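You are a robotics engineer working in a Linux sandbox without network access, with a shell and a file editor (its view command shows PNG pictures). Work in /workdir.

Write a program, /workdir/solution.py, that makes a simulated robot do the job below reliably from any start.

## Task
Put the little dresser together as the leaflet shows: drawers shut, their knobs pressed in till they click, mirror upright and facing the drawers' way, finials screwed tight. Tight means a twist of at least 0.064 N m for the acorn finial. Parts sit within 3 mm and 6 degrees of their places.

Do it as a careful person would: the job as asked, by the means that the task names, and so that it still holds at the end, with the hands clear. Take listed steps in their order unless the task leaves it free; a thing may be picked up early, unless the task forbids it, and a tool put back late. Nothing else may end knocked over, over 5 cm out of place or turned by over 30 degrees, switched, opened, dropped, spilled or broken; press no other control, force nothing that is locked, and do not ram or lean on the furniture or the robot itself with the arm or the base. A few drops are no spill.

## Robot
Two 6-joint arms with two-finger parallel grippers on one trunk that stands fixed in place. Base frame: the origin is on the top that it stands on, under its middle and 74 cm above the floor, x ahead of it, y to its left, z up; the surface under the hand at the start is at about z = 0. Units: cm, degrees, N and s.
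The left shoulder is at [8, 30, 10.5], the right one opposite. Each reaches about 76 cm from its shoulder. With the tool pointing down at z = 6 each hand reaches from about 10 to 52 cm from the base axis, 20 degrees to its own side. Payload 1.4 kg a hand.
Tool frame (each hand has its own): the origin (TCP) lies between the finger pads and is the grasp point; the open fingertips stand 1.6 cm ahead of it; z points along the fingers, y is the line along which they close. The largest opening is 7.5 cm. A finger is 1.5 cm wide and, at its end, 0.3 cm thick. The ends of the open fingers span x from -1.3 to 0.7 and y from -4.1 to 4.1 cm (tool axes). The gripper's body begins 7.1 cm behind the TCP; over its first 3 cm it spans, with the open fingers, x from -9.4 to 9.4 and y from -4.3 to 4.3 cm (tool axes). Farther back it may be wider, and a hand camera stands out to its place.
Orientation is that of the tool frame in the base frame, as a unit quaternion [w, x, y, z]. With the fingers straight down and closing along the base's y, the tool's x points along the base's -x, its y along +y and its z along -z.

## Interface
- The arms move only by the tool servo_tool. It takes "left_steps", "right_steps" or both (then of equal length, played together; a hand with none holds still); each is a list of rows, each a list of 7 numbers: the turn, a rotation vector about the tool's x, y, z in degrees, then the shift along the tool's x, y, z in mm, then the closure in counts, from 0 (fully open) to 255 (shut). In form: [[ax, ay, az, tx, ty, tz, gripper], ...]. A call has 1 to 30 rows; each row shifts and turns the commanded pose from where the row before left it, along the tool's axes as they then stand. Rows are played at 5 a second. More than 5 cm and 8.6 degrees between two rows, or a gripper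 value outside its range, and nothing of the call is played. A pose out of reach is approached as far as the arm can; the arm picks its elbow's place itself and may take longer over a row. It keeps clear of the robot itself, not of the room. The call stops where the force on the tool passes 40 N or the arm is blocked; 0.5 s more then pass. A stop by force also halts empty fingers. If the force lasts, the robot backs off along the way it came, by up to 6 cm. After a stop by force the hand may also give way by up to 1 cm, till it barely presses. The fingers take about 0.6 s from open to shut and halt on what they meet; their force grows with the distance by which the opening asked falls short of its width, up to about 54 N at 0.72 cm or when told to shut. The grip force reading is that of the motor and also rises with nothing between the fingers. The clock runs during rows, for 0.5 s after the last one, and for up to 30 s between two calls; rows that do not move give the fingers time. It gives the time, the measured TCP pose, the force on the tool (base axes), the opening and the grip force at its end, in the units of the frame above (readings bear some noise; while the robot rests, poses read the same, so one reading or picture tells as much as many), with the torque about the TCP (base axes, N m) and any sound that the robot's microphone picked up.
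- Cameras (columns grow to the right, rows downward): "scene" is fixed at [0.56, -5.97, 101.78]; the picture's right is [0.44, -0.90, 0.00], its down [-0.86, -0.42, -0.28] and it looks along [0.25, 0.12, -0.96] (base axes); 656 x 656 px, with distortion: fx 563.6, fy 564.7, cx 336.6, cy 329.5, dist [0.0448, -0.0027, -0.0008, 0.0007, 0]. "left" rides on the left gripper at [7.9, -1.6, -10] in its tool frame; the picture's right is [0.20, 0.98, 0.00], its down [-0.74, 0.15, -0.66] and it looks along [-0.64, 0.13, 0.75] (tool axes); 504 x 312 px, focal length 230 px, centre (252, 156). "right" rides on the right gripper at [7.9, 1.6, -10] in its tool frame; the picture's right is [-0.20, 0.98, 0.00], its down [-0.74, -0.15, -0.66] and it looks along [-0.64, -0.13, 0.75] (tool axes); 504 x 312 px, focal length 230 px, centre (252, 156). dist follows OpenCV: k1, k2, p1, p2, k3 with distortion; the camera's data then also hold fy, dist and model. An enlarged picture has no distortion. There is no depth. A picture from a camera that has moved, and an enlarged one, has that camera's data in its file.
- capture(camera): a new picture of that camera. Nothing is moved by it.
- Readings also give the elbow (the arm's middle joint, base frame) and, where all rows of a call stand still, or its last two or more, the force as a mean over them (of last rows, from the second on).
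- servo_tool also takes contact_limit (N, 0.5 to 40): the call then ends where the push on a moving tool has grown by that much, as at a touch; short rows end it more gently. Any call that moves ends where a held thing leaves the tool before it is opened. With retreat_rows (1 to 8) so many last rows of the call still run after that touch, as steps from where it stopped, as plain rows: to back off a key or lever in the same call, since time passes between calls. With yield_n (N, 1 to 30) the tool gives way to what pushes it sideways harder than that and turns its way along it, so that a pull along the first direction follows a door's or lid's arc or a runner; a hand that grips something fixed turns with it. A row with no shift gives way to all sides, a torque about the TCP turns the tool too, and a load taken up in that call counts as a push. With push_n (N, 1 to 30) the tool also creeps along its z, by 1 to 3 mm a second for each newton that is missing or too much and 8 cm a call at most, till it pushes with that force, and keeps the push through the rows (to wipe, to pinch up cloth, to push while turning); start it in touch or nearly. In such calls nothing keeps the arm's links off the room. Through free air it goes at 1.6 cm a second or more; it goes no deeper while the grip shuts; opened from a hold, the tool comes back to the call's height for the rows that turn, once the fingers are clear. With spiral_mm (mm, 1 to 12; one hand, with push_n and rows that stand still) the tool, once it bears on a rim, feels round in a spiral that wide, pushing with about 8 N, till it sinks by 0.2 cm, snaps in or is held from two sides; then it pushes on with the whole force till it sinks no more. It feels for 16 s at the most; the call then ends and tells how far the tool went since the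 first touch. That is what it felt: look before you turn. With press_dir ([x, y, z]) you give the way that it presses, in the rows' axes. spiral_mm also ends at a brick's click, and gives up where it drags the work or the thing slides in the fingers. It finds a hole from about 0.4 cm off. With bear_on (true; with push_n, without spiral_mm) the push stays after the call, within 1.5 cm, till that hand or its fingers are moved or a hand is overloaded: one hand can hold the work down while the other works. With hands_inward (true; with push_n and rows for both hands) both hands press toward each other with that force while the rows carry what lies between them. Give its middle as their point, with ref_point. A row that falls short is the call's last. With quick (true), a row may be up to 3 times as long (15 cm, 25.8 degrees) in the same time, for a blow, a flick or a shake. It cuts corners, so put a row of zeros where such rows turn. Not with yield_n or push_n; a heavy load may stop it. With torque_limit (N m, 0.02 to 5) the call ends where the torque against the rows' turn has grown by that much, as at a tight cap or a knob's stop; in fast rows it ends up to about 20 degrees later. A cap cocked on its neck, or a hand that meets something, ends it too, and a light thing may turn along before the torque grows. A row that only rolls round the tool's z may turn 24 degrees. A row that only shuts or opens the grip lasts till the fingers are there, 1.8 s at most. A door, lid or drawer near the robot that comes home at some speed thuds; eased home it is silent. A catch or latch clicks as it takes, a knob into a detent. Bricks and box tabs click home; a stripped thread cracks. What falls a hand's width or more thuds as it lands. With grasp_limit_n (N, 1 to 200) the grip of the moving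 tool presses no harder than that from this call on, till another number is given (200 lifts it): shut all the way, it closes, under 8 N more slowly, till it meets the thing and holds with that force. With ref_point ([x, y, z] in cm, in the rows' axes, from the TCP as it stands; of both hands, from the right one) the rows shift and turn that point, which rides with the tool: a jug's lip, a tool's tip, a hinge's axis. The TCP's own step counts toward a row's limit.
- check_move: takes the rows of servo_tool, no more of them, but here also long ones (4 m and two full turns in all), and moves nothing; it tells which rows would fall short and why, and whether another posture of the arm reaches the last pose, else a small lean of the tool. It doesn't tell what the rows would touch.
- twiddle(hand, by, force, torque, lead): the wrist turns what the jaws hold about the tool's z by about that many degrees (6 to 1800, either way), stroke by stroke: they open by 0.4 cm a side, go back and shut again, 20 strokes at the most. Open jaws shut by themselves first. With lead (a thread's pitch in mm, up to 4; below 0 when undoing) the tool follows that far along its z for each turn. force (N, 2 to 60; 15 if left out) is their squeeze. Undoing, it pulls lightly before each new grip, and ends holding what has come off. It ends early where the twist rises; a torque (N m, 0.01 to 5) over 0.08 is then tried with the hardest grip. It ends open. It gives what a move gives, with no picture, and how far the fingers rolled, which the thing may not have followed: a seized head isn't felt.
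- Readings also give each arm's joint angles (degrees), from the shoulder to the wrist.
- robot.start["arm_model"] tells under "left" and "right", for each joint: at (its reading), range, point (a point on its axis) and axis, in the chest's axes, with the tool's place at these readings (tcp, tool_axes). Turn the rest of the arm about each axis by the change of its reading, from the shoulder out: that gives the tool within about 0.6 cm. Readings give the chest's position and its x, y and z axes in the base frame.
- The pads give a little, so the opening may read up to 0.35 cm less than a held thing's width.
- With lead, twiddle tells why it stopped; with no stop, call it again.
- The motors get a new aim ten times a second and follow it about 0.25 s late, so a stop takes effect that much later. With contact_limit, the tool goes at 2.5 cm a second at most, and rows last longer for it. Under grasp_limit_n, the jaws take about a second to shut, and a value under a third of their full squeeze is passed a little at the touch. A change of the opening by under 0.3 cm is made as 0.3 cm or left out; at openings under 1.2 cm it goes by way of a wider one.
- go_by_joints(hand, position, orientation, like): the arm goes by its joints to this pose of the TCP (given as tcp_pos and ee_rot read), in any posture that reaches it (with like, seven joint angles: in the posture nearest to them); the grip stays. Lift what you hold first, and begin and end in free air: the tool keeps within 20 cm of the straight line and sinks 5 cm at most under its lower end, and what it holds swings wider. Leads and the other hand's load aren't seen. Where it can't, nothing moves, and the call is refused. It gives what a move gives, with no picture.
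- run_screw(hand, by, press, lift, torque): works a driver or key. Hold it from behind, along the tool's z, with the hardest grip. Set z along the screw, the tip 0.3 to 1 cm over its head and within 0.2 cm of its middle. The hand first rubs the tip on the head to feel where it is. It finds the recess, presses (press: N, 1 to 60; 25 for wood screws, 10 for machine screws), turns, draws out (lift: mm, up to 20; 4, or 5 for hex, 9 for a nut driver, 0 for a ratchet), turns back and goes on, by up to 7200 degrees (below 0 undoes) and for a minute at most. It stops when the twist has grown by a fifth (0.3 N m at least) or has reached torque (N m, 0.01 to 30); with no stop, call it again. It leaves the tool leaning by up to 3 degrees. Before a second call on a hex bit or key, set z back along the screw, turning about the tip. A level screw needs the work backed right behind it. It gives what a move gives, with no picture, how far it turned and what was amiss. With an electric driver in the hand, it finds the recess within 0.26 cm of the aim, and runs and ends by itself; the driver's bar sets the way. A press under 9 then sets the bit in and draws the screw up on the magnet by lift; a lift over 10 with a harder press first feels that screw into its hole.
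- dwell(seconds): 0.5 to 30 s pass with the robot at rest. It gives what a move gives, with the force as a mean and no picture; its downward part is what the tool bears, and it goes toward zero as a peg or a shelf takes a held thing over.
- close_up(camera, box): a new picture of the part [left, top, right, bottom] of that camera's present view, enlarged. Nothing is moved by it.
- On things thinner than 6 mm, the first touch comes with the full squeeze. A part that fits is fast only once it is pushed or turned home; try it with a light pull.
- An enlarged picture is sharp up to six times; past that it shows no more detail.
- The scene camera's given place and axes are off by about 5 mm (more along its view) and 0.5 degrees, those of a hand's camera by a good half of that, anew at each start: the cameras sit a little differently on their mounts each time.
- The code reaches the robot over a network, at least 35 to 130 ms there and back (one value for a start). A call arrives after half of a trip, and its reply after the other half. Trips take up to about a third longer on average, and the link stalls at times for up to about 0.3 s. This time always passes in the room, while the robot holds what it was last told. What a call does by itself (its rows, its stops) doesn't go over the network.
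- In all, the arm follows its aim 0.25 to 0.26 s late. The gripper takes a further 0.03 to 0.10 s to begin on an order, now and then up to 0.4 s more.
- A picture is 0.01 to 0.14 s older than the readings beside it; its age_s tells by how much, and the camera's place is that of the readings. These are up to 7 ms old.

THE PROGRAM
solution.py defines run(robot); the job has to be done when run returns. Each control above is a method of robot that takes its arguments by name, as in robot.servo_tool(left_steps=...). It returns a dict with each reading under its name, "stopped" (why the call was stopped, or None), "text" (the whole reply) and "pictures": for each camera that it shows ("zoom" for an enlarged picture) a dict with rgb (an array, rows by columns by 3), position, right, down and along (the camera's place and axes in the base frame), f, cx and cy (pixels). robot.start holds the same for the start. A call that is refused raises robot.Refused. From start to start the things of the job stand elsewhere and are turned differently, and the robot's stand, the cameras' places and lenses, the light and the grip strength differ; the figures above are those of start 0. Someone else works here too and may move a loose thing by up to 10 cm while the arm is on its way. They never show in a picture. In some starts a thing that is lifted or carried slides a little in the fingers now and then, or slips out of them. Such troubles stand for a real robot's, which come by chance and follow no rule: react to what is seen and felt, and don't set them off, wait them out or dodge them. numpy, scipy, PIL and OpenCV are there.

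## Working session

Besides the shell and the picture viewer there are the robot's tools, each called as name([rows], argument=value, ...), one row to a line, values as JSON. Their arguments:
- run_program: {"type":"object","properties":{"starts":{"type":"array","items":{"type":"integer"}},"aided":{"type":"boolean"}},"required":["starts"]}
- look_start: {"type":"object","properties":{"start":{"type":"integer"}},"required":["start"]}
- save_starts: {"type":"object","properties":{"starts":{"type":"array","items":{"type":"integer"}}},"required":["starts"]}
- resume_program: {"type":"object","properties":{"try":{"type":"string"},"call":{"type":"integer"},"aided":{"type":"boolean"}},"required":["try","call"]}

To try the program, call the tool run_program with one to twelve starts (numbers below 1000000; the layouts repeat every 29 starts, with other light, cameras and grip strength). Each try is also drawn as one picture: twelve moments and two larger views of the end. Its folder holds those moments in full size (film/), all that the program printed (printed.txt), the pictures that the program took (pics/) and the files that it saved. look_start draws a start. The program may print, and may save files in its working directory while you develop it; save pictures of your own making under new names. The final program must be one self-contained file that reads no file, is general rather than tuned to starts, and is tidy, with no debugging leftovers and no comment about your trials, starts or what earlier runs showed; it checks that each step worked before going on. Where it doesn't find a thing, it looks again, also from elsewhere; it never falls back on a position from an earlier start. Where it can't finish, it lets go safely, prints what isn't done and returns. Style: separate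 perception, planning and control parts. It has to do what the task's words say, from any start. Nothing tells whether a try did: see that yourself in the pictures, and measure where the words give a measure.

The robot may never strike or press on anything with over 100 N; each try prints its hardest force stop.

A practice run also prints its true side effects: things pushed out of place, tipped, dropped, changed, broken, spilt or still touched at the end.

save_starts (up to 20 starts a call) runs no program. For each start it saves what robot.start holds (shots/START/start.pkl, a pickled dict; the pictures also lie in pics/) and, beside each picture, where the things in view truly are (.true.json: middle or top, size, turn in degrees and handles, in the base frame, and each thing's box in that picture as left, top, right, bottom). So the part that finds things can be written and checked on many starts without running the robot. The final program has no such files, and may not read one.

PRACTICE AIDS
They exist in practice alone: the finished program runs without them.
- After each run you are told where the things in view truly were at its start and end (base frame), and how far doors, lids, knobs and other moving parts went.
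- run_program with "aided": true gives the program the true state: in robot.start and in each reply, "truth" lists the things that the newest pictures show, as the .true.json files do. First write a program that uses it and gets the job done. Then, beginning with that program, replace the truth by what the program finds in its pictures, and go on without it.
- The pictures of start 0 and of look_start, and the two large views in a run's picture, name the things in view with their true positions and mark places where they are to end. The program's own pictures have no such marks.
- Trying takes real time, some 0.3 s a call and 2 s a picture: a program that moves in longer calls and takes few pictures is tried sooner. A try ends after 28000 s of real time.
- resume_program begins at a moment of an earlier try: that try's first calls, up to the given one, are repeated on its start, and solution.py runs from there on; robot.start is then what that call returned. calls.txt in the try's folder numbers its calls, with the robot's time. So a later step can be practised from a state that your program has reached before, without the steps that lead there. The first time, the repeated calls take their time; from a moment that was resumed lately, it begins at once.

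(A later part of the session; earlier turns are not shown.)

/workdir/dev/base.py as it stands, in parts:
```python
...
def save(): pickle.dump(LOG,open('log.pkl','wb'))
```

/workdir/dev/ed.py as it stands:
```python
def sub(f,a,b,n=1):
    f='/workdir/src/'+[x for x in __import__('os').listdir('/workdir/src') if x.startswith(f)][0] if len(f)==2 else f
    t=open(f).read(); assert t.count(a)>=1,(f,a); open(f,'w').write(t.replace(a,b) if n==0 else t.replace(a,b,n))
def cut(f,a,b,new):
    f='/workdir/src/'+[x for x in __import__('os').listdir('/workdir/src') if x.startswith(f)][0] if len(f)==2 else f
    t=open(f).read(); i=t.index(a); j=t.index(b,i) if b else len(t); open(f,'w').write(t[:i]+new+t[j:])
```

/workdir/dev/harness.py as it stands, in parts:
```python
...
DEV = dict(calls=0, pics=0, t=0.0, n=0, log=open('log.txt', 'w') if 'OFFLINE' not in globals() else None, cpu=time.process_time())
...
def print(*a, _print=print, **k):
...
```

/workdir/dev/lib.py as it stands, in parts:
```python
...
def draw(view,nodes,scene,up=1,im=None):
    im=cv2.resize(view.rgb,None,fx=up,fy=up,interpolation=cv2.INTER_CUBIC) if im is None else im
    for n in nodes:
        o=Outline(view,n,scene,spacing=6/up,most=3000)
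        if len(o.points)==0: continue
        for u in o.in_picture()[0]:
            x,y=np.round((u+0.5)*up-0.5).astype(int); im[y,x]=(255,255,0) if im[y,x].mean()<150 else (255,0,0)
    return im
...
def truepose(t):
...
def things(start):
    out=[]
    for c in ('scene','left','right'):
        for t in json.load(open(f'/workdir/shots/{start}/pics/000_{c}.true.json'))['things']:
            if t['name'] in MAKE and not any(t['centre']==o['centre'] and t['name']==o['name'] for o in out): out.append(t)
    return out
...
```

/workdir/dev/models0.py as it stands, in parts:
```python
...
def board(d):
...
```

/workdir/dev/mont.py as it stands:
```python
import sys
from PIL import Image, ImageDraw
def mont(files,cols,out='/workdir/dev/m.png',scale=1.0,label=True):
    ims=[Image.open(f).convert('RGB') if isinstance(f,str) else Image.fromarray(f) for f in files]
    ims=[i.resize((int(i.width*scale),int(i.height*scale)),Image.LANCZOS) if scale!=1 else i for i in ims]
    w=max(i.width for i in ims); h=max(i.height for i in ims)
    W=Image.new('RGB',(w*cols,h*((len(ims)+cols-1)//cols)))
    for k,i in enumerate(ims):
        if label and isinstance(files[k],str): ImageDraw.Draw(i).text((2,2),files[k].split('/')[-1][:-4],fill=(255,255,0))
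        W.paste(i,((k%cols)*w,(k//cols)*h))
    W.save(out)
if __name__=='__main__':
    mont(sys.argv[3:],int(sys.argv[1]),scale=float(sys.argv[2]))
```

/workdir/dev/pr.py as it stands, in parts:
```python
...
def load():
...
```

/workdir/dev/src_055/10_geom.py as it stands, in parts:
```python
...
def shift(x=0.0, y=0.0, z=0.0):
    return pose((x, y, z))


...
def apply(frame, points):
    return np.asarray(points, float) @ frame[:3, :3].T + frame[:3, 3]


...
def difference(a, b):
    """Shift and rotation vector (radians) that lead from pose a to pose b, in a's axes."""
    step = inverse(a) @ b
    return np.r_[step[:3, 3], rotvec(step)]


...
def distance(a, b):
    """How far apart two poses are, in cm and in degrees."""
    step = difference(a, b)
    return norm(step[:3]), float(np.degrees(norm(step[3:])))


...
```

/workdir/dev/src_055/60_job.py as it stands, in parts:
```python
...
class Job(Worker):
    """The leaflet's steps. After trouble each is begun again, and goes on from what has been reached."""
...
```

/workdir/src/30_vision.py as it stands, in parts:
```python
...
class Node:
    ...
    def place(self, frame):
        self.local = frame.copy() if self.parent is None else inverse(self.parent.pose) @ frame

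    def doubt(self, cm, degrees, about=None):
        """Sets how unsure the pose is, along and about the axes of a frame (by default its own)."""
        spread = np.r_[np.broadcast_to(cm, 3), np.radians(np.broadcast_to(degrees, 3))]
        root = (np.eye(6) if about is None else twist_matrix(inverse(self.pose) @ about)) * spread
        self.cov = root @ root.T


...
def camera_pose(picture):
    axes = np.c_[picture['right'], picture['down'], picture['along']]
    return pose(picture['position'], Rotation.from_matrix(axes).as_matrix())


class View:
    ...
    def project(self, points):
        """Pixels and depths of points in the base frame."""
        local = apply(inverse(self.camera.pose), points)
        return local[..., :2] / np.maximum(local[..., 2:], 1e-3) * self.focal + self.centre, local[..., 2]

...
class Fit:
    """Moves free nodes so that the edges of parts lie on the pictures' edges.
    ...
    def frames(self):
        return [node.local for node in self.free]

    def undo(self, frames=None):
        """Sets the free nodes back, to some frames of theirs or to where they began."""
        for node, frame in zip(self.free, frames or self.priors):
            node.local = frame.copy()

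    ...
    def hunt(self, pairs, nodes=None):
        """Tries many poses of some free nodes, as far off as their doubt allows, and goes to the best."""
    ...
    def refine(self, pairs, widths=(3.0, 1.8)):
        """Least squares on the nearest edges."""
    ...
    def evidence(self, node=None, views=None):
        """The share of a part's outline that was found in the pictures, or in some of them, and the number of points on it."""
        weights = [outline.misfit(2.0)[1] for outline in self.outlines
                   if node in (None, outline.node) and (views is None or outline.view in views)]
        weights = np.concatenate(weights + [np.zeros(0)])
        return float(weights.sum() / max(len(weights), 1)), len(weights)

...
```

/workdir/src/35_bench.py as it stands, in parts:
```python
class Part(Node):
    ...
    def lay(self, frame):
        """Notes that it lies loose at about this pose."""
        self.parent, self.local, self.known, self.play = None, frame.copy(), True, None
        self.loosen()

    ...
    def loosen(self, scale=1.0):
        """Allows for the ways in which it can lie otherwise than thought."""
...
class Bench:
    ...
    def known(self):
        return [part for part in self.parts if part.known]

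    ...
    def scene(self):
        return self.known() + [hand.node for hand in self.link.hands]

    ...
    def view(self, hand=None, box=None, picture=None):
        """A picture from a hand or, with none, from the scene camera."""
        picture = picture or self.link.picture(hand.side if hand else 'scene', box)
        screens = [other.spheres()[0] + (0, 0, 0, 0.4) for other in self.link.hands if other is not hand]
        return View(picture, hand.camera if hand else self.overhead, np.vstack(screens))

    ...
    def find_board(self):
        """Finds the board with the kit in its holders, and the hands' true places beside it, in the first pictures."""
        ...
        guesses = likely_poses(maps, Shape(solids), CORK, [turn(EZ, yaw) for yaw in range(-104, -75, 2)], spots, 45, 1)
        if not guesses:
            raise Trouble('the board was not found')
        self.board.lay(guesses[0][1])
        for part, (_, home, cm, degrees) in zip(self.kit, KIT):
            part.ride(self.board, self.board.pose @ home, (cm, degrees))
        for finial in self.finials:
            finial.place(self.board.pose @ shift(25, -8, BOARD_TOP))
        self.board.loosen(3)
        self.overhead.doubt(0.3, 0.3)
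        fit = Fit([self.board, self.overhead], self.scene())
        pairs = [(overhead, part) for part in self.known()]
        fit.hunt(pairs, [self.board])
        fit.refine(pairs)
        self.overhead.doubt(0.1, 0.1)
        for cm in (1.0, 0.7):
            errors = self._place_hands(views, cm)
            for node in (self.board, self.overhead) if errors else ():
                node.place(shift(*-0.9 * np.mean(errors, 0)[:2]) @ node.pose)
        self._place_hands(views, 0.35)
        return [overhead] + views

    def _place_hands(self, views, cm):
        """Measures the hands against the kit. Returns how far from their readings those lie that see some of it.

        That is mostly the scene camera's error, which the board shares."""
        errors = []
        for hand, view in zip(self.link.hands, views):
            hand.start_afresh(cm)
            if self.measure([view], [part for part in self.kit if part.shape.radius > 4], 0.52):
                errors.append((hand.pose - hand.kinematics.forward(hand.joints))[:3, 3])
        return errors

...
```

```bash
cd /workdir; cat dev/s15.py; cat dev/lib.py; ls shots | tr '\n' ' '; cat src/30_vision.py
```

```text
from lib import *
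class R:
    class Refused(Exception): pass
for st in sys.argv[1:]:
    r=R(); r.start=pickle.load(open(f'/workdir/shots/{st}/start.pkl','rb')); job=Job(r); DEV['job']=job; B=job.bench; T=things(st); s='S%s'%st
    try:
        views=B.find_board(); tb=[t for t in T if 'board' in t['name']]; tc=[t for t in T if 'chest' in t['name']]
        s+=' board %.1f/%.1f'%distance(B.board.pose,truepose(tb[0]))
        s+=' chest %.1f/%.0f'%distance(B.chest.pose,truepose(tc[0])) if B.find(B.chest,views,B.board.middle,14) and tc else ' NOCHEST'
        tf=[t['centre'] for t in T if 'finial' in t['name']]
        for f in B.finials:
            s+=' f %.1f'%min([norm(f.middle-c) for c in tf]+[99]) if B.find(f,views,apply(B.board.pose,(25,-5,0)),24) else ' f -'
        s+=' '+' '.join(str(np.median(v.camera.lights,0)[1:]) if v.camera.lights else '-' for v in views).replace('0.','.').replace('  ',' ')
    except Trouble as e: s+=' '+str(e)
    print(s,flush=True)
import sys,pickle,json,time,os,glob
sys.path.insert(0,'/workdir/dev')
for _f in sorted(glob.glob('/workdir/src/*.py')): exec(compile(open(_f).read(),_f,'exec'))
OFFLINE=True
exec(compile(open('/workdir/dev/harness.py').read(),'/workdir/dev/harness.py','exec'))
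from mont import mont
np.set_printoptions(precision=2,suppress=True,linewidth=200)
def campose(p):
    R=Rotation.from_matrix(np.c_[p['right'],p['down'],p['along']]).as_matrix(); return pose(p['position'],R)
def draw(view,nodes,scene,up=1,im=None):
    im=cv2.resize(view.rgb,None,fx=up,fy=up,interpolation=cv2.INTER_CUBIC) if im is None else im
    for n in nodes:
        o=Outline(view,n,scene,spacing=6/up,most=3000)
        if len(o.points)==0: continue
        for u in o.in_picture()[0]:
            x,y=np.round((u+0.5)*up-0.5).astype(int); im[y,x]=(255,255,0) if im[y,x].mean()<150 else (255,0,0)
    return im
MAKE={'little teal chest':'chest','little drawer':'drawer','scalloped rail':'rail','mirror post':'post','arched mirror':'mirror','brass drawer knob':'knob','acorn finial':'finial','dresser project board':'board'}
def truepose(t):
    k=MAKE[t['name']]; c=np.array(t['centre'],float); F=flat(*c,t['yaw'])
    if k=='board': return F@shift(z=-1.4)
    if k=='chest': return F@shift(z=-4.3)
    if k=='drawer': return F@turn(EX,-1.8)@shift(y=-4.3)
    if k=='rail': return F@shift(z=-1.75)
    if k=='post': return F@shift(-0.5,0,-7.75)
    if k=='mirror': return F@shift(z=-7.2)
    if k=='knob': return F@turn(EX,-90)@shift(z=0.7)
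    if k=='finial': return F@turn(EX,t['tilt'])@shift(z=-1.7)
def things(start):
    out=[]
    for c in ('scene','left','right'):
        for t in json.load(open(f'/workdir/shots/{start}/pics/000_{c}.true.json'))['things']:
            if t['name'] in MAKE and not any(t['centre']==o['centre'] and t['name']==o['name'] for o in out): out.append(t)
    return out
def why(room,q):
    arm,gr,fi,tools=room.body.spheres(np.atleast_2d(q),room.gap)
    for nm,s in (('arm',arm[:,4:]),('gripper',gr),('fingers',fi)):
        g=[round(float(box_gaps(s,[o])[0]),1) for o in room.obstacles]; print(nm,g,'other',bead_gaps(s,room.others).round(1),'self',bead_gaps(s,arm[:,:10]).round(1))
from PIL import Image
def load_measure(run,call):
    run=run if '/' in run else '/workdir/runs/'+run
    job,views,subjects=loads(open(f'{run}/m{call:04d}.pkl','rb').read(),None,None); DEV['job']=job
    for c in [h.camera for h in job.link.hands]+[job.bench.overhead]+[v.camera for v in views]: c.__dict__.setdefault('lights',[])
    for v in views:
        m=dict(v.meta); m['rgb']=np.array(Image.open(f"{run}/pics/{m['file']}.png" if m['file'].startswith('000') else f"{run}/p{m['file']}.png").convert('RGB')); size=v.size
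        View.__init__(v,m,v.camera,v.screens); v.meta=m
    return job,views,subjects
0 1 10 100 101 102 103 104 105 106 107 108 109 11 111 12 13 14 15 16 17 18 19 2 20 208 209 21 22 228 23 230 24 25 26 27 28 29 3 30 300 301 302 303 304 305 306 307 308 309 31 310 311 312 313 314 315 316 32 33 34 35 36 37 38 39 4 40 41 42 43 5 51 53 6 7 8 80 82 9 

# ======================================================================================================
# Perception: finding shapes in pictures and fitting their edges
# ======================================================================================================

# Looks of each material: log brightness beside the board's cork, log red over green, log blue over green.
LOOKS = np.array([(-0.1, -0.37, 0.02), (0.48, 0.09, -0.12), (0.21, 0.19, -0.29), (-0.1, 0.24, -0.72),
                  (-0.35, 0.55, 0.06), (0.3, 0.03, -0.03), (0.0, 0.0, 0.0), (-0.8, 0.02, -0.02),
                  (0.0, 0.26, -0.28), (0.24, 0.04, -0.03)], np.float32)
LOOK_SPREADS = np.array([(0.4, 0.12, 0.06), (0.2, 0.035, 0.045), (0.22, 0.04, 0.055), (0.4, 0.08, 0.16),
                         (0.3, 0.1, 0.07), (9, 9, 9), (9, 9, 9), (0.4, 0.05, 0.05),
                         (0.16, 0.04, 0.045), (0.3, 0.035, 0.04)], np.float32)


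def twist_matrix(frame):
    """Turns a small step along and about a frame's axes into the step of the frame that it is given in."""
    result = np.zeros((6, 6))
    result[:3, :3] = result[3:, 3:] = frame[:3, :3]
    result[:3, 3:] = np.cross(frame[:3, 3], frame[:3, :3].T).T
    return result


class Node:
    """A frame whose pose is estimated: a hand, a camera or a part. A child rides with its parent."""

    def __init__(self, name, local=np.eye(4), shape=None, parent=None):
        self.name, self.shape, self.parent = name, shape, parent
        self.local, self.cov = local.copy(), np.zeros((6, 6))

    @property
    def pose(self):
        return self.local if self.parent is None else self.parent.pose @ self.local

    def chain(self):
        return [self] + (self.parent.chain() if self.parent else [])

    def place(self, frame):
        self.local = frame.copy() if self.parent is None else inverse(self.parent.pose) @ frame

    def doubt(self, cm, degrees, about=None):
        """Sets how unsure the pose is, along and about the axes of a frame (by default its own)."""
        spread = np.r_[np.broadcast_to(cm, 3), np.radians(np.broadcast_to(degrees, 3))]
        root = (np.eye(6) if about is None else twist_matrix(inverse(self.pose) @ about)) * spread
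        self.cov = root @ root.T


class Camera(Node):
    """A camera's frame, with x to the right, y down and z along the view, and the exposures and casts that its pictures have shown."""

    def __init__(self, name, local, parent=None):
        super().__init__(name, local, parent=parent)
        self.lights = []


def camera_pose(picture):
    axes = np.c_[picture['right'], picture['down'], picture['along']]
    return pose(picture['position'], Rotation.from_matrix(axes).as_matrix())


class View:
    """A picture with its lens and its camera. Screens are spheres that may hide things: the robot's arms."""

    def __init__(self, picture, camera, screens=np.zeros((0, 4))):
        self.camera, self.screens, self.rgb = camera, screens, np.ascontiguousarray(picture['rgb'])
        self.focal = np.array([picture['f'], picture.get('fy', picture['f'])], float)
        self.centre = np.array([picture['cx'], picture['cy']], float) - 0.5
        if picture.get('dist') is not None:
            lens = np.array([[self.focal[0], 0, self.centre[0]], [0, self.focal[1], self.centre[1]], [0, 0, 1]])
            self.rgb = cv2.undistort(self.rgb, lens, np.asarray(picture['dist'], float))
        self.size = np.array(self.rgb.shape[1::-1])
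        smooth = cv2.GaussianBlur(self.rgb.astype(np.float32), (0, 0), 0.7)
        logs = np.log(smooth + 12)
        self.looks = np.dstack([np.log(smooth @ np.float32([0.3, 0.59, 0.11]) + 20),
                                logs[..., 0] - logs[..., 1], logs[..., 2] - logs[..., 1]]).astype(np.float32)

    def frozen(self):
        """The same view, but its camera stays where it is now."""
        view = copy.copy(self)
        view.camera = copy.copy(self.camera)
        view.camera.parent, view.camera.local = None, self.camera.pose
        return view

    def project(self, points):
        """Pixels and depths of points in the base frame."""
        local = apply(inverse(self.camera.pose), points)
        return local[..., :2] / np.maximum(local[..., 2:], 1e-3) * self.focal + self.centre, local[..., 2]

    def rays(self, pixels):
        plane = (np.asarray(pixels, float) - self.centre) / self.focal
        return unit(np.concatenate([plane, np.ones_like(plane[..., :1])], -1) @ self.camera.pose[:3, :3].T)

    def inside(self, pixels, border=0):
        return np.all((pixels >= border) & (pixels <= self.size - 1 - border), -1)

    def sample(self, pixels):
        pixels = np.asarray(pixels, np.float32)
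        return cv2.remap(self.looks, pixels[..., 0], pixels[..., 1], cv2.INTER_LINEAR, borderMode=cv2.BORDER_REPLICATE)

    def light(self, scene):
        """Its exposure and its camera's cast, as the cork of a scene tells them: the warmest of the looks where that should show."""
        grid = np.stack(np.meshgrid(*(np.arange(3, size, 6) for size in self.size)), -1).reshape(-1, 2)
        eye, rays, lights = self.camera.pose[:3, 3], self.rays(grid), self.camera.lights
        depth, _, material, _ = cast(scene, eye, rays)
        offs = self.looks[grid[:, 1], grid[:, 0]] - LOOKS[CORK]
        offs = offs[(material == CORK) & (depth < screened(self.screens, eye, rays)) & (np.abs(offs[:, 1:]).max(1) < 0.22)]
        if len(offs) < 60:
            return np.median(lights, 0) if lights else (4.9, 0, 0)
        light = offs[np.argsort(offs[:, 2] - offs[:, 1])[len(offs) // 4]]
        for _ in range(3):
            apart = np.abs(offs - light)[:, 1:].max(1)
            light = np.median(offs[apart < apart.min() + 0.07], 0)
        lights.append(light)
        return np.r_[light[0], np.median(lights, 0)[1:]]

    def likeness(self, scene):
        """For each pixel, the chance of each material."""
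        offs = (self.looks[:, :, None] - np.float32(self.light(scene)) - LOOKS) / LOOK_SPREADS
        chances = (1 + np.sum(offs ** 2, 3) / 5) ** -4 / np.sqrt(LOOK_SPREADS.prod(1))
        return chances / (chances.sum(2, keepdims=True) + 0.01)


def cast(nodes, eye, rays):
    """What rays meet first among the nodes: distance, index of the node, material and normal."""
    depth, owner = np.full(len(rays), 1e3), np.full(len(rays), -1)
    material, normal = np.full(len(rays), UNKNOWN), np.zeros((len(rays), 3))
    for index, node in enumerate(nodes):
        frame = node.pose
        far, stuff, face = node.shape.cast(apply(inverse(frame), eye), rays @ frame[:3, :3])
        first = far < depth
        depth[first], owner[first], material[first] = far[first], index, stuff[first]
        normal[first] = face[first] @ frame[:3, :3].T
    return depth, owner, material, normal


def screened(spheres, eye, rays):
    """Distance along each ray to the first of the spheres that it passes through."""
    centres = spheres[:, :3] - eye
    along = rays @ centres.T
    inside = (np.sum(centres ** 2, 1) - along ** 2 < spheres[:, 3] ** 2) & (along > spheres[:, 3])
    return np.where(inside, along, 1e3).min(1, initial=1e3)


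class Outline:
    """Points on the edges of one part that a view should show, with the change of looks across each."""

    def __init__(self, view, node, scene, spacing=4.0, most=300):
        self.view, self.node = view, node
        frame, eye = node.pose, view.camera.pose[:3, 3]
        edges = node.shape.edges
        front = np.einsum('nkc,nc->nk', edges[:, 2:], apply(inverse(frame), eye) - edges[:, 0]) > 0
        rim = front[:, 0] != front[:, 1]
        crease = node.shape.creased & (np.sum(edges[:, 2] * edges[:, 3], 1) < 0.87) & front.all(1)
        ends = apply(frame, edges[:, :2])
        pixels, depths = view.project(ends)
        far = np.maximum(np.linalg.norm(ends.mean(1) - eye, axis=1), 8)
        lengths = np.where(depths.min(1) > 2, np.linalg.norm(pixels[:, 1] - pixels[:, 0], axis=1), 1e9)
        lengths = np.minimum(lengths, 1.5 * np.linalg.norm(ends[:, 1] - ends[:, 0], axis=1) * view.focal[0] / far)
        lengths *= (rim | crease) & (depths.max(1) > 2)
        total = np.r_[0, np.cumsum(lengths)]
        marks = np.arange(spacing / 2, total[-1], spacing)
        self.edge = np.searchsorted(total, marks) - 1
        self.share = (marks - total[self.edge]) / lengths[self.edge]
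        self.points = edges[self.edge, 0] + self.share[:, None] * (edges[self.edge, 1] - edges[self.edge, 0])
        self.tangents = unit(edges[self.edge, 1] - edges[self.edge, 0])
        self.change = self.known = np.zeros(len(marks))
        pixels, depths = view.project(apply(frame, self.points))
        self._keep(np.flatnonzero(view.inside(pixels, 3) & (depths > 2)), 3 * most)
        if len(self.points):
            self._keep(self._telling(scene, eye), most)
        self.anchor, self.normals = self.in_picture()

    def _keep(self, chosen, most):
        chosen = chosen[np.linspace(0, len(chosen) - 1, min(len(chosen), most)).astype(int)]
        for name in ('edge', 'share', 'points', 'tangents', 'change', 'known'):
            setattr(self, name, getattr(self, name)[chosen])

    def _telling(self, scene, eye):
        """Casts rays to both sides of each point and gives the points that are seen and whose sides differ."""
        world = apply(self.node.pose, self.points)
        pixels, normals = self.in_picture()
        offsets = np.array([-0.25, 0.25, -1.6, 1.6])
        rays = self.view.rays(pixels[None] + offsets[:, None, None] * normals[None]).reshape(-1, 3)
        depth, owner, material, normal = cast(scene, eye, rays)
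        depth, owner, material = (a.reshape(4, -1) for a in (depth, owner, material))
        normal = normal.reshape(4, -1, 3)
        far = np.linalg.norm(world - eye, axis=1)
        slack = 0.03 + 2.5 * far / self.view.focal[0]
        own = owner == scene.index(self.node)
        seen = (own[:2] & (np.abs(depth[:2] - far) < 3 * slack)).any(0) & (depth[:2] > far - 3 * slack).all(0)
        seen &= screened(self.view.screens, eye, rays[:len(far)]) > far
        jump = np.abs(depth[0] - depth[1]) > 2 * slack
        differs = jump | (material[0] != material[1]) | (np.sum(normal[0] * normal[1], 1) < 0.8)
        clear = (own[2:] | (depth[2:] > far - 4 * slack)).all(0)
        looks = LOOKS[material[2:]]
        looks[..., 0] += 0.45 * (np.clip(normal[2:, :, 2], -0.5, 1) - 1)
        self.change = looks[1] - looks[0]
        self.known = ~np.isin(material[2:], (UNKNOWN, GLASS, STEEL)).any(0)
        return np.flatnonzero(seen & differs & clear)

    def in_picture(self):
        """Pixels of the points and the unit normals of their edges."""
        frame = self.node.pose
        pixels = self.view.project(apply(frame, self.points))[0]
        along = unit(self.view.project(apply(frame, self.points + 0.01 * self.tangents))[0] - pixels)
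        return pixels, np.c_[-along[:, 1], along[:, 0]]

    def strengths(self, reach):
        """For steps from -reach to reach across each point, how well the picture agrees with the edge expected."""
        line = self.anchor[:, None] + np.arange(-reach - 1, reach + 2)[None, :, None] * self.normals[:, None]
        along = np.c_[self.normals[:, 1], -self.normals[:, 0]][:, None]
        profile = sum(self.view.sample(line + k * along) for k in (-1.5, 0, 1.5)) / 3
        slope, known = (profile[:, 2:] - profile[:, :-2]) / 2, self.known[:, None]
        tint, expected = self.change[:, None, 1:], self.change[:, None, 0]
        size = np.linalg.norm(tint, axis=2)
        hue = np.sum(slope[..., 1:] * tint, 2) / np.maximum(size, 1e-6)
        light = np.where(known & (np.abs(expected) > 0.3) & (slope[..., 0] * expected < 0), 0.35, 1) * np.abs(slope[..., 0])
        tinted = np.clip(hue / (0.04 * size + 1e-6), 0.15, 1) * np.hypot(light, np.maximum(hue, 0))
        plain = np.hypot(light, 0.6 * np.linalg.norm(slope[..., 1:], axis=2))
        return np.where(known & (size > 0.2), tinted, plain) * self.view.inside(line[:, 1:-1], 1)

    def peaks(self, reach):
        """Where the strengths peak (pixels off each point) and how far each peak is to be trusted."""
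        strength = self.strengths(reach + 1)
        left, mid, right = strength[:, :-2], strength[:, 1:-1], strength[:, 2:]
        peaks = np.where((mid > left) & (mid >= right), mid, 0)
        places = np.arange(-reach, reach + 1) + 0.5 * (left - right) / np.minimum(left - 2 * mid + right, -1e-9) * (peaks > 0)
        nearby = cv2.dilate(peaks, np.ones((1, 9)))
        return places, peaks ** 2 / (peaks ** 2 + 0.025 ** 2) * (0.4 + 0.6 * peaks / np.maximum(nearby, 1e-6))

    def search(self, reach):
        self.found, self.trust = self.peaks(reach)
        self.grain = 0.8 + 0.012 * self.view.focal[0] / np.median(self.view.project(apply(self.node.pose, self.points))[1])

    def misfit(self, width):
        """Distance (pixels) from each point to its likeliest edge, and the weight that it deserves."""
        moved = np.sum((self.view.project(apply(self.node.pose, self.points))[0] - self.anchor) * self.normals, 1)
        gaps = self.found - moved[:, None]
        weights = self.trust / (1 + (gaps / (width * self.grain)) ** 2) ** 2
        best = weights.argmax(1)[:, None]
        return np.take_along_axis(gaps, best, 1)[:, 0], np.take_along_axis(weights, best, 1)[:, 0]

    def jacobian(self, free):
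        """Motion of each point across its edge for small steps of the free nodes."""
        camera = self.view.camera.pose
        world = apply(self.node.pose, self.points)
        local = apply(inverse(camera), world)
        across = self.normals * self.view.focal / local[:, 2:]
        pull = np.c_[across, -np.sum(across * local[:, :2], 1) / local[:, 2]] @ camera[:3, :3].T
        result = np.zeros((len(world), 6 * len(free)))
        for index, node in enumerate(free):
            sign = (node in self.node.chain()) - (node in self.view.camera.chain())
            if sign:
                frame = node.pose
                result[:, 6 * index:6 * index + 6] = sign * np.c_[pull @ frame[:3, :3],
                                                                  np.cross(world - frame[:3, 3], pull) @ frame[:3, :3]]
        return result


class Fit:
    """Moves free nodes so that the edges of parts lie on the pictures' edges.

    Each node's covariance holds it near the pose that it had when the fit was set up."""

    def __init__(self, free, scene):
        self.free, self.scene = list(free), scene
        self.priors = [node.local.copy() for node in free]
        self.cov = block_diag(*[node.cov + 1e-9 * np.eye(6) for node in free])
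        self.held = np.linalg.inv(self.cov)
        self.outlines = []

    def frames(self):
        return [node.local for node in self.free]

    def undo(self, frames=None):
        """Sets the free nodes back, to some frames of theirs or to where they began."""
        for node, frame in zip(self.free, frames or self.priors):
            node.local = frame.copy()

    def cov_of(self, node):
        start = 6 * self.free.index(node)
        return self.cov[start:start + 6, start:start + 6]

    def _outlines(self, pairs, most):
        outlines = (Outline(view, node, self.scene, most=most if node in self.free else most // 2) for view, node in pairs)
        return [outline for outline in outlines if len(outline.points) > 5]

    def _step(self, step):
        for index, node in enumerate(self.free):
            node.local = displaced(node.local, step[6 * index:6 * index + 6])

    def hunt(self, pairs, nodes=None):
        """Tries many poses of some free nodes, as far off as their doubt allows, and goes to the best."""
        nodes = nodes or self.free
        random, reach = np.random.default_rng(0), 50
        root = np.linalg.cholesky(np.linalg.inv(self.held))
        root = root[:, np.repeat([node in nodes for node in self.free], 6)]
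        for scale in (1.0, 0.35):
            outlines = self._outlines(pairs, 160)
            if not outlines:
                return
            motion = np.vstack([outline.jacobian(self.free) for outline in outlines]) @ root
            _, sizes, axes = np.linalg.svd(motion / np.sqrt(len(motion)), full_matrices=False)
            if sizes[0] * scale < 1.2:
                return
            sizes, axes = sizes[sizes > 0.4], axes[sizes > 0.4]
            motion = (motion @ axes.T).astype(np.float32)
            trust = np.vstack([outline.peaks(reach)[1] for outline in outlines]).astype(np.float32)
            tries = np.vstack([np.zeros(len(sizes)), random.normal(0, 1.2 * scale, (2000, len(sizes)))])
            for blur in np.geomspace(np.clip(sizes[0] * scale / 5, 1, 4), 0.8, 7):
                table = cv2.GaussianBlur(trust, (25, 1), blur) * blur * 2.5
                table = np.pad(np.minimum(table, 1), ((0, 0), (1, 1)))
                places = np.clip(np.rint(tries.astype(np.float32) @ motion.T).astype(int) + reach + 1, 0, 2 * reach + 2)
                scores = table[np.arange(len(table)), places].mean(1) - 0.003 * np.sum(tries ** 2, 1)
                best = tries[np.argsort(-scores)[:25]]
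                noise = random.normal(size=(600, len(sizes))) * np.minimum(0.6 * scale, 1.2 * blur / sizes)
                tries = np.vstack([best, np.tile(best, (24, 1)) + noise])
            self._step(root @ axes.T @ best[0])
            if np.abs(motion @ best[0]).mean() < 3:
                return

    def refine(self, pairs, widths=(3.0, 1.8)):
        """Least squares on the nearest edges."""
        for widest in widths:
            self.outlines = self._outlines(pairs, 320)
            for outline in self.outlines:
                outline.search(10)
            for width in np.geomspace(widest, 1.0, 5):
                information = self.held.copy()
                pull = -self.held @ np.concatenate([difference(p, node.local) for p, node in zip(self.priors, self.free)])
                for outline in self.outlines:
                    gaps, weights = outline.misfit(width)
                    jacobian = outline.jacobian(self.free)
                    weighted = jacobian.T * weights / (2.0 * outline.grain) ** 2
                    information += weighted @ jacobian
                    pull += weighted @ gaps
                self._step(np.linalg.solve(information, pull))
        self.cov = np.linalg.inv(information)

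    def evidence(self, node=None, views=None):
        """The share of a part's outline that was found in the pictures, or in some of them, and the number of points on it."""
        weights = [outline.misfit(2.0)[1] for outline in self.outlines
                   if node in (None, outline.node) and (views is None or outline.view in views)]
        weights = np.concatenate(weights + [np.zeros(0)])
        return float(weights.sum() / max(len(weights), 1)), len(weights)

    def merit(self):
        """How many more points of the outlines were found than chance would give."""
        return sum(max(np.sum(outline.misfit(2.0)[1] - 0.35), 0) for outline in self.outlines)


class ColourMap:
    """A view's materials, with what the known parts hide or explain. Likely ones only serve to judge the light."""

    STEP = 3

    def __init__(self, view, scene, likely=()):
        self.view, self.chances = view, view.likeness([*scene, *likely])
        grid = np.stack(np.meshgrid(*(np.arange(1, size + 1, self.STEP) for size in view.size)), -1)
        eye, rays = view.camera.pose[:3, 3], view.rays(grid).reshape(-1, 3)
        depth, _, material, _ = cast(scene, eye, rays)
        depth = np.where(material == GLASS, 0, np.minimum(depth, screened(view.screens, eye, rays)))
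        self.depth, self.material = depth.reshape(grid.shape[:2]), material.reshape(grid.shape[:2])

    def vote(self, points, materials):
        """The chance of the given material at each point, and whether the picture can tell."""
        pixels, depths = self.view.project(points)
        usable = self.view.inside(pixels) & (depths > 3)
        u, v = np.moveaxis(np.where(usable[..., None], np.rint(pixels), 0).astype(int), -1, 0)
        far = np.linalg.norm(points - self.view.camera.pose[:3, 3], axis=-1)
        cell = v // self.STEP, u // self.STEP
        return self.chances[v, u, materials], usable & (self.depth[cell] > far - 1.5) & (self.material[cell] != materials)

    def samples(self, shape, frame, count):
        """Points that a shape at this pose shows, with their materials, and points just beside it."""
        eye, middle = self.view.camera.pose[:3, 3], apply(frame, shape.middle)
        ahead = unit(middle - eye)
        across = unit(np.cross(ahead, (0.3, 0.1, 0.9)))
        across = np.array([across, np.cross(ahead, across)])
        corners = apply(frame, shape.corners) - eye
        flat_corners = corners @ across.T / np.maximum(corners @ ahead, 3)[:, None]
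        low, high = flat_corners.min(0), flat_corners.max(0)
        step = np.sqrt(np.prod(high - low)) / count
        grid = np.stack(np.meshgrid(*(np.arange(a - 2 * step, b + 2.5 * step, step) for a, b in zip(low, high))), -1)
        rays = unit(ahead + grid.reshape(-1, 2) @ across)
        depth, _, material, _ = cast([Node('', frame, shape)], eye, rays)
        hit = depth < 1e3
        beside = (cv2.dilate(hit.reshape(grid.shape[:2]).astype(np.uint8), np.ones((3, 3))).ravel() > 0) & ~hit
        nearest = cv2.erode(depth.reshape(grid.shape[:2]), np.ones((3, 3))).ravel()
        hit &= ~np.isin(material, (GLASS, STEEL, DARK))
        return eye + rays[hit] * depth[hit, None], material[hit], eye + rays[beside] * nearest[beside, None]

    def match(self, shape, colour, frame, shifts, count):
        """How well the colours agree with the shape at a pose, for each of some shifts."""
        inner, materials, outer = self.samples(shape, frame, count)
        chance, usable = self.vote(inner + shifts[:, None], materials)
        score = np.sum(usable * (chance - 0.3), 1) / max(len(inner), 1)
        chance, usable = self.vote(outer + shifts[:, None], colour)
        return score - 0.6 * np.sum(usable * (chance - 0.2), 1) / max(len(outer), 1)


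def likely_poses(maps, shape, colour, attitudes, spots, count=12, most=4):
    """The poses, each an attitude shifted to one of the spots, that the colours speak for most."""
    found, size = [], shape.radius
    if not len(spots):
        return []
    tiles = np.unique(np.floor(spots[:, :2] / max(8.0, size)), axis=0, return_inverse=True)[1].ravel()
    for tile in range(tiles.max() + 1):
        near = spots[tiles == tile]
        middle = near.mean(0)
        seeing = [m for m in maps if m.view.inside(m.view.project(middle)[0], -200) and m.view.project(middle)[1] > 3]
        for attitude in attitudes if seeing else []:
            scores = sum(m.match(shape, colour, pose(middle) @ attitude, near - middle, count) for m in seeing)
            found.append((float(scores.max()), pose(near[scores.argmax()]) @ attitude))
    result = []
    for score, frame in sorted(found, key=lambda entry: -entry[0]):
        apart = [(norm(apply(frame, shape.middle) - apply(other, shape.middle)), distance(frame, other)[1]) for _, other in result]
        if len(result) < most and score > 0.1 and all(cm > 0.5 * size or degrees > 35 for cm, degrees in apart):
            result.append((score, frame))
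    return result
```

```bash
cd /workdir/dev; cat > s16.py <<'E'
from lib import *
class R:
    class Refused(Exception): pass
ims=[]
for st in sys.argv[1:]:
    r=R(); r.start=pickle.load(open(f'/workdir/shots/{st}/start.pkl','rb')); job=Job(r); DEV['job']=job; B=job.bench; T=things(st); s='S%s'%st
    views=B.find_board(); tb=[t for t in T if 'board' in t['name']]
    s+=' board %.1f/%.1f'%distance(B.board.pose,truepose(tb[0]))
    f=Fit([B.overhead],B.scene()); f.refine([(views[0],p) for p in B.known()])
    s+=' ev %.2f/%d board %.2f/%d'%(*f.evidence(),*f.evidence(B.board))+' cam moved %.1f/%.1f'%distance(B.overhead.pose,camera_pose(r.start['pictures']['scene']))
    print(s,flush=True)
    if len(sys.argv)<4:
        v=views[0]; im=draw(v,B.known(),B.scene(),up=3); px=v.project(apply(B.board.pose,list(itertools.product((-40,40),(-20,20),(0,15)))))[0]*3
        a=np.maximum(px.min(0),0).astype(int); b=px.max(0).astype(int); Image.fromarray(im[a[1]:b[1],a[0]:b[0]]).save('m.png')
E
python3 s16.py 208
```

```text
S208 board 0.1/1.2 ev 0.33/617 board 0.39/160 cam moved 1.2/0.5
```

View /workdir/dev/m.png

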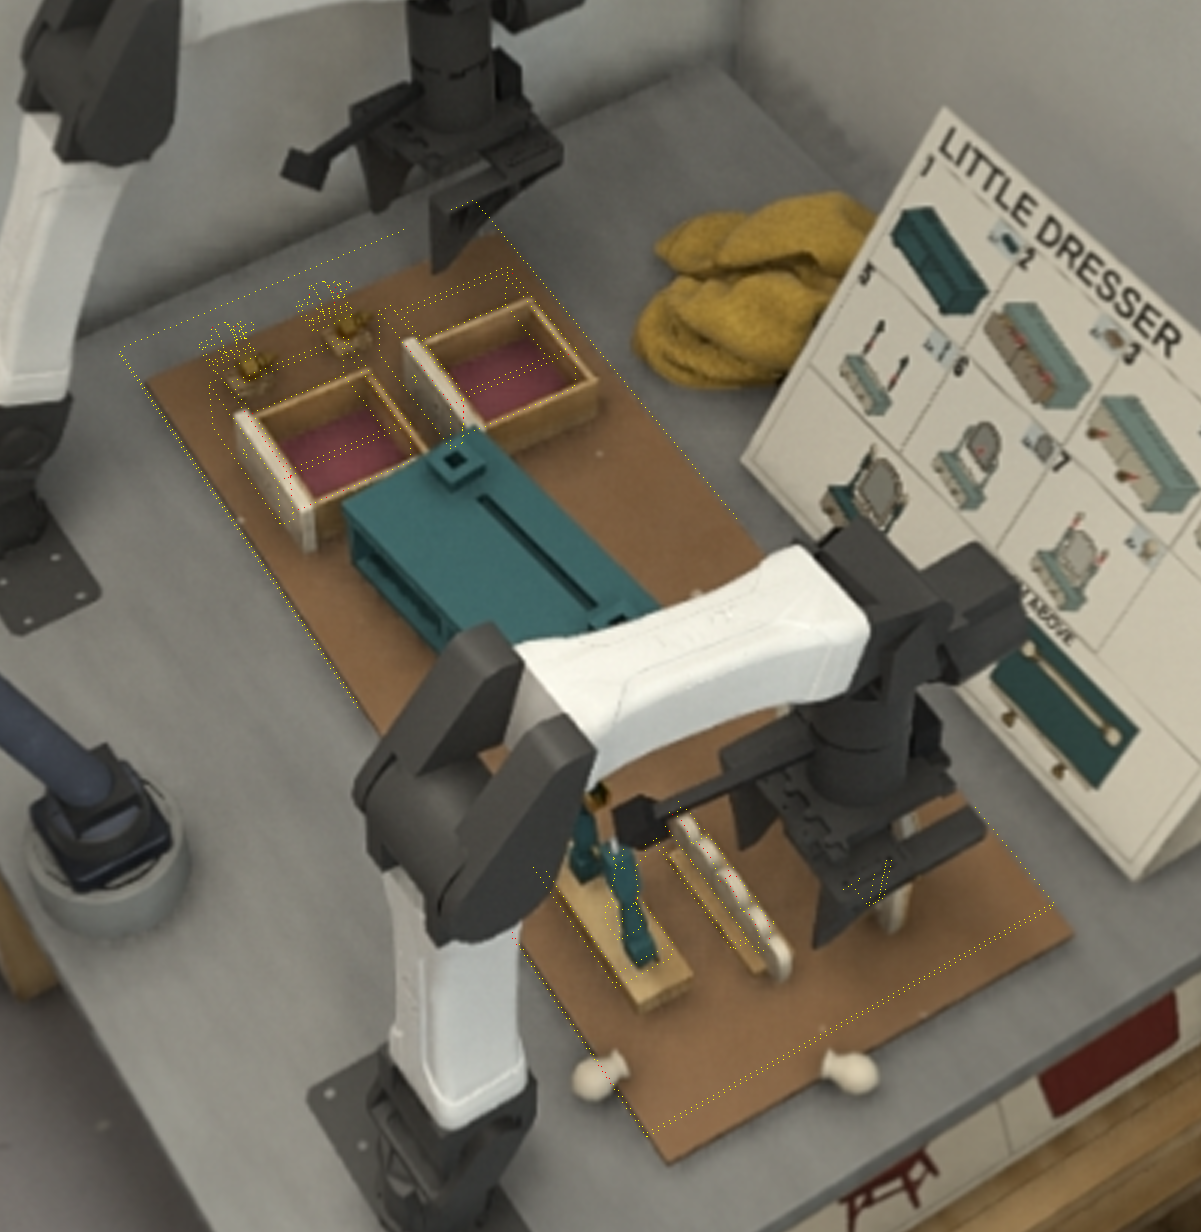

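```bash
cd /workdir/dev; S=$(ls ../shots | sort -n); A=$(echo "$S" | awk 'NR%2'); B=$(echo "$S" | awk '!(NR%2)'); (OMP_NUM_THREADS=1 python3 s16.py $A > /tmp/a.txt 2>&1 &  OMP_NUM_THREADS=1 python3 s16.py $B > /tmp/b.txt 2>&1; wait); cat /tmp/a.txt /tmp/b.txt | sort -k5 | head -24; cat /tmp/a.txt /tmp/b.txt | wc -l
```

```text
                               ~~~~^^^^^^^^^^^^^^^^^^^^^^^^^^^^^^^^^^^^^^^
                               ~~~~^^^^^^^^^^^^^^^^^^^^^^^^^^^^^^^^^^^^^^^
S24 board 1.0/0.2 ev 0.28/568 board 0.28/160 cam moved 1.0/0.2
S32 board 0.1/0.6 ev 0.31/543 board 0.43/160 cam moved 0.6/0.4
S82 board 0.2/0.2 ev 0.47/840 board 0.64/160 cam moved 0.8/0.1
S53 board 0.1/0.4 ev 0.52/669 board 0.64/160 cam moved 1.3/0.3
S19 board 0.1/1.0 ev 0.58/789 board 0.75/160 cam moved 1.7/0.5
S36 board 0.7/0.5 ev 0.60/645 board 0.72/160 cam moved 1.3/0.4
S23 board 0.5/0.4 ev 0.61/906 board 0.65/160 cam moved 0.5/0.3
S41 board 0.3/0.2 ev 0.62/662 board 0.74/160 cam moved 0.1/0.2
S15 board 0.2/0.0 ev 0.63/688 board 0.67/160 cam moved 0.6/0.1
S4 board 0.2/0.8 ev 0.63/761 board 0.65/160 cam moved 0.9/0.2
S26 board 0.1/0.2 ev 0.63/897 board 0.64/160 cam moved 0.8/0.3
S3 board 0.3/0.2 ev 0.63/926 board 0.61/160 cam moved 0.2/0.4
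S42 board 0.3/0.2 ev 0.64/885 board 0.64/160 cam moved 0.5/0.3
S1 board 0.3/0.8 ev 0.64/916 board 0.65/160 cam moved 0.4/0.2
S34 board 0.1/0.1 ev 0.64/934 board 0.63/160 cam moved 0.6/0.2
S51 board 0.1/0.2 ev 0.65/643 board 0.65/160 cam moved 0.4/0.2
S39 board 0.0/0.2 ev 0.65/671 board 0.62/160 cam moved 0.6/0.2
S30 board 0.2/0.5 ev 0.65/868 board 0.68/160 cam moved 0.8/0.1
S8 board 0.3/0.1 ev 0.65/876 board 0.65/160 cam moved 1.0/0.3
S40 board 0.1/0.0 ev 0.66/445 board 0.67/160 cam moved 0.9/0.1
S33 board 0.1/0.4 ev 0.66/836 board 0.65/160 cam moved 0.2/0.2
S13 board 0.2/0.4 ev 0.66/892 board 0.67/160 cam moved 0.4/0.3
58
```

```bash
cd /workdir/dev; grep -B3 -A6 Traceback /tmp/a.txt /tmp/b.txt | cut -c1-150; for s in $(ls ../shots); do [ -f ../shots/$s/start.pkl ] || echo no $s; done; cat > s17.py <<'E'
from lib import *
class R:
    class Refused(Exception): pass
old=likely_poses
def lp(*a):
    r=old(*a[:-1],1); G.append(r[0]); return r
likely_poses=lp
for st in sys.argv[1:]:
    G=[]
    r=R(); r.start=pickle.load(open(f'/workdir/shots/{st}/start.pkl','rb')); job=Job(r); DEV['job']=job; B=job.bench; T=things(st); s='S%s'%st
    views=B.find_board(); tb=truepose([t for t in T if 'board' in t['name']][0])
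    print(st,'guess',G[0][0],difference(tb,G[0][1])*[1,1,1,57,57,57])
    pairs=[(views[0],p) for p in B.known()]
    for dx in (-3,-1.5,0,1.5,3):
        B.overhead.local=camera_pose(r.start['pictures']['scene']); B.board.lay(G[0][1]@shift(x=dx)); B.board.loosen(3); B.overhead.doubt(0.3,0.3)
        t=time.process_time(); fit=Fit([B.board,B.overhead],B.scene()); fit.hunt(pairs,[B.board]); fit.refine(pairs)
        print('  ',dx,'ev %.2f/%d'%fit.evidence(),difference(tb,B.board.pose)*[1,1,1,57,57,57],'%.1f'%(time.process_time()-t))
E
python3 s17.py 208 24 32 82 53
```

```text
/tmp/a.txt-S42 board 0.3/0.2 ev 0.64/885 board 0.64/160 cam moved 0.5/0.3
/tmp/a.txt-S51 board 0.1/0.2 ev 0.65/643 board 0.65/160 cam moved 0.4/0.2
/tmp/a.txt-S80 board 0.1/0.6 ev 0.69/928 board 0.65/160 cam moved 0.5/0.2
/tmp/a.txt:Traceback (most recent call last):
/tmp/a.txt-  File "/workdir/dev/s16.py", line 6, in <module>
/tmp/a.txt-    r=R(); r.start=pickle.load(open(f'/workdir/shots/{st}/start.pkl','rb')); job=Job(r); DEV['job']=job; B=job.bench; T=things(st); s='S%s'
/tmp/a.txt-                               ~~~~^^^^^^^^^^^^^^^^^^^^^^^^^^^^^^^^^^^^^^^
/tmp/a.txt-FileNotFoundError: [Errno 2] No such file or directory: '/workdir/shots/100/start.pkl'
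--
/tmp/b.txt-S43 board 0.2/0.1 ev 0.68/880 board 0.64/160 cam moved 0.3/0.1
/tmp/b.txt-S53 board 0.1/0.4 ev 0.52/669 board 0.64/160 cam moved 1.3/0.3
/tmp/b.txt-S82 board 0.2/0.2 ev 0.47/840 board 0.64/160 cam moved 0.8/0.1
/tmp/b.txt:Traceback (most recent call last):
/tmp/b.txt-  File "/workdir/dev/s16.py", line 6, in <module>
/tmp/b.txt-    r=R(); r.start=pickle.load(open(f'/workdir/shots/{st}/start.pkl','rb')); job=Job(r); DEV['job']=job; B=job.bench; T=things(st); s='S%s'
/tmp/b.txt-                               ~~~~^^^^^^^^^^^^^^^^^^^^^^^^^^^^^^^^^^^^^^^
/tmp/b.txt-FileNotFoundError: [Errno 2] No such file or directory: '/workdir/shots/101/start.pkl'
no 100
no 101
no 102
no 103
no 104
no 105
no 106
no 107
no 108
no 109Traceback (most recent call last):
  File "/workdir/dev/s17.py", line 12, in <module>
    print(st,'guess',G[0][0],difference(tb,G[0][1])*[1,1,1,57,57,57])
                     ~^^^
IndexError: list index out of range
```

```bash
cd /workdir/dev; rm -rf ../shots/10[0-9]; sed -i 's/^likely_poses=lp/import lib; lib.likely_poses=lp/' s17.py; python3 s17.py 208 24 32 82 53
```

```text
208 guess 0.6255174279212952 [-1.2  -0.14  0.    0.    0.    0.  ]
   -3 ev 0.29/706 [-5.47 -0.4  -0.   -0.   -0.    1.06] 0.3
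   -1.5 ev 0.31/726 [-3.58 -0.2  -0.   -0.01 -0.01  0.99] 0.3
   0 ev 0.35/755 [-1.28 -0.17 -0.   -0.01  0.    1.23] 0.3
   1.5 ev 0.33/769 [-0.44 -0.11 -0.   -0.01 -0.    1.17] 0.3
   3 ev 0.50/797 [ 0.68  0.04 -0.   -0.01 -0.01  0.88] 0.4
24 guess 0.41022157669067383 [-0.51 -1.24  0.    0.    0.   -1.99]
   -3 ev 0.27/657 [-4.14 -1.06  0.    0.   -0.01  3.29] 0.4
   -1.5 ev 0.29/631 [-2.43 -1.37 -0.   -0.    0.    0.28] 0.2
   0 ev 0.30/661 [-0.81 -1.51  0.    0.   -0.01  0.92] 0.2
   1.5 ev 0.50/696 [ 0.77 -1.01 -0.   -0.01  0.01  0.34] 0.3
   3 ev 0.43/697 [ 2.32 -1.53 -0.   -0.    0.   -0.66] 0.3
32 guess 0.5909319519996643 [ 0.1  -0.2  -0.    0.    0.    0.99]
   -3 ev 0.30/643 [-3.02 -0.5  -0.   -0.   -0.    0.3 ] 0.3
   -1.5 ev 0.34/699 [-1.04 -0.4  -0.   -0.    0.01  0.5 ] 0.3
   0 ev 0.69/684 [ 0.32 -0.   -0.   -0.   -0.    0.11] 0.3
   1.5 ev 0.68/681 [ 1.04  0.16 -0.   -0.   -0.01 -0.06] 0.3
   3 ev 0.66/684 [ 1.76  0.3  -0.   -0.   -0.02 -0.26] 0.3
82 guess 0.6342239379882812 [-0.57 -0.44  0.    0.    0.    0.  ]
   -3 ev 0.29/998 [-3.08 -0.07 -0.   -0.   -0.   -0.1 ] 0.3
   -1.5 ev 0.49/998 [-0.01 -0.5   0.   -0.01  0.01  0.07] 0.4
   0 ev 0.50/1002 [ 0.38 -0.5   0.   -0.01  0.    0.01] 0.3
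   1.5 ev 0.49/997 [ 0.77 -0.47  0.   -0.01  0.   -0.08] 0.3
   3 ev 0.49/999 [ 1.21 -0.48  0.   -0.01  0.   -0.13] 0.4
53 guess 0.5544651746749878 [-0.51 -1.24  0.    0.    0.   -1.99]
   -3 ev 0.35/824 [-3.28 -0.8  -0.   -0.01  0.    0.87] 0.4
   -1.5 ev 0.56/824 [-1.6  -0.91 -0.   -0.    0.    0.75] 0.3
   0 ev 0.55/828 [-0.99 -0.73 -0.   -0.   -0.01  0.67] 0.3
   1.5 ev 0.55/838 [-0.46 -0.52 -0.   -0.   -0.01  0.54] 0.3
   3 ev 0.53/840 [ 0.36 -0.46 -0.   -0.   -0.02  0.27] 0.3
```

```bash
cd /workdir/dev; cat > e70.py <<'E'
from ed import *
sub('35','''        self.board.loosen(3)
        self.overhead.doubt(0.3, 0.3)
        fit = Fit([self.board, self.overhead], self.scene())
        pairs = [(overhead, part) for part in self.known()]
        fit.hunt(pairs, [self.board])
        fit.refine(pairs)
        self.overhead.doubt(0.1, 0.1)
        for cm in (1.0, 0.7):''','''        self._place_board(overhead)
        for cm in (1.0, 0.7):''')
sub('35','''    def _place_hands(self, views, cm):''','''    def _place_board(self, view):
        """Fits the board, and the scene camera's distance from it, to a view. Of fits begun round about, the best is kept."""
        guess, mount, results = self.board.pose, self.overhead.pose, []
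        pairs = [(view, part) for part in self.known()]
        self.overhead.doubt((0.3, 0.3, 1.2), 0.3)
        for along, across in itertools.product((0, -1.8, 1.8), (0, -1.0, 1.0)):
            self.overhead.place(mount)
            self.board.place(guess @ shift(along, across))
            self.board.loosen(3)
            fit = Fit([self.board, self.overhead], self.scene())
            fit.hunt(pairs)
            fit.refine(pairs)
            results.append((fit.evidence()[0] - 0.02 * np.hypot(along, across), fit.frames()))
            if results[-1][0] > 0.6:
                break
        fit.undo(max(results, key=lambda result: result[0])[1])
        self.overhead.doubt((0.1, 0.1, 0.2), 0.1)

    def _place_hands(self, views, cm):''')
E
cp -r ../src src_056pre; python3 e70.py; S=$(ls ../shots | sort -n); A=$(echo "$S" | awk 'NR%2'); B=$(echo "$S" | awk '!(NR%2)'); (OMP_NUM_THREADS=1 python3 s16.py $A > /tmp/a.txt 2>&1 &  OMP_NUM_THREADS=1 python3 s16.py $B > /tmp/b.txt 2>&1; wait); cat /tmp/a.txt /tmp/b.txt | sort -k5 | head -14; cat /tmp/a.txt /tmp/b.txt | wc -l;  cat /tmp/a.txt /tmp/b.txt | sort -k3 | tail -8;  cat /tmp/a.txt /tmp/b.txt | sort -k10 | tail -8
```

```text
S82 board 0.2/0.1 ev 0.46/835 board 0.65/160 cam moved 0.9/0.2
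S24 board 0.1/0.3 ev 0.47/590 board 0.78/160 cam moved 0.9/0.7
S111 board 0.1/0.3 ev 0.50/736 board 0.62/160 cam moved 1.2/0.4
S314 board 0.2/0.3 ev 0.51/621 board 0.67/160 cam moved 0.6/0.4
S53 board 0.2/0.5 ev 0.54/668 board 0.64/160 cam moved 1.7/0.1
S307 board 0.1/0.1 ev 0.56/860 board 0.70/160 cam moved 0.8/0.1
S19 board 0.1/0.9 ev 0.58/786 board 0.76/160 cam moved 1.7/0.5
S36 board 0.8/0.5 ev 0.60/642 board 0.73/160 cam moved 1.3/0.3
S230 board 0.1/0.4 ev 0.60/677 board 0.77/160 cam moved 0.6/0.2
S23 board 0.5/0.3 ev 0.62/909 board 0.68/160 cam moved 0.6/0.2
S209 board 0.3/0.7 ev 0.63/624 board 0.71/160 cam moved 1.5/0.4
S41 board 0.3/0.2 ev 0.63/666 board 0.76/160 cam moved 0.3/0.1
S15 board 0.1/0.0 ev 0.63/685 board 0.68/160 cam moved 0.6/0.1
S1 board 0.4/0.8 ev 0.63/915 board 0.63/160 cam moved 0.4/0.2
70
S7 board 0.3/0.2 ev 0.68/710 board 0.66/160 cam moved 0.5/0.2
S31 board 0.3/0.2 ev 0.69/926 board 0.65/160 cam moved 0.6/0.2
S209 board 0.3/0.7 ev 0.63/624 board 0.71/160 cam moved 1.5/0.4
S313 board 0.3/0.7 ev 0.67/907 board 0.69/160 cam moved 0.5/0.2
S311 board 0.4/0.1 ev 0.65/933 board 0.61/160 cam moved 0.3/0.4
S1 board 0.4/0.8 ev 0.63/915 board 0.63/160 cam moved 0.4/0.2
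S23 board 0.5/0.3 ev 0.62/909 board 0.68/160 cam moved 0.6/0.2
S36 board 0.8/0.5 ev 0.60/642 board 0.73/160 cam moved 1.3/0.3
S302 board 0.2/0.2 ev 0.70/924 board 0.65/160 cam moved 1.4/0.6
S209 board 0.3/0.7 ev 0.63/624 board 0.71/160 cam moved 1.5/0.4
S28 board 0.1/0.1 ev 0.68/915 board 0.64/160 cam moved 1.5/0.4
S208 board 0.1/0.9 ev 0.64/619 board 0.62/160 cam moved 1.6/0.9
S53 board 0.2/0.5 ev 0.54/668 board 0.64/160 cam moved 1.7/0.1
S301 board 0.2/0.3 ev 0.70/857 board 0.65/160 cam moved 1.7/0.2
S19 board 0.1/0.9 ev 0.58/786 board 0.76/160 cam moved 1.7/0.5
S315 board 0.1/0.2 ev 0.65/514 board 0.66/160 cam moved 1.8/0.2
```

```bash
cd /workdir/dev; python3 s16.py 82
```

```text
S82 board 0.2/0.1 ev 0.46/835 board 0.65/160 cam moved 0.9/0.2
```

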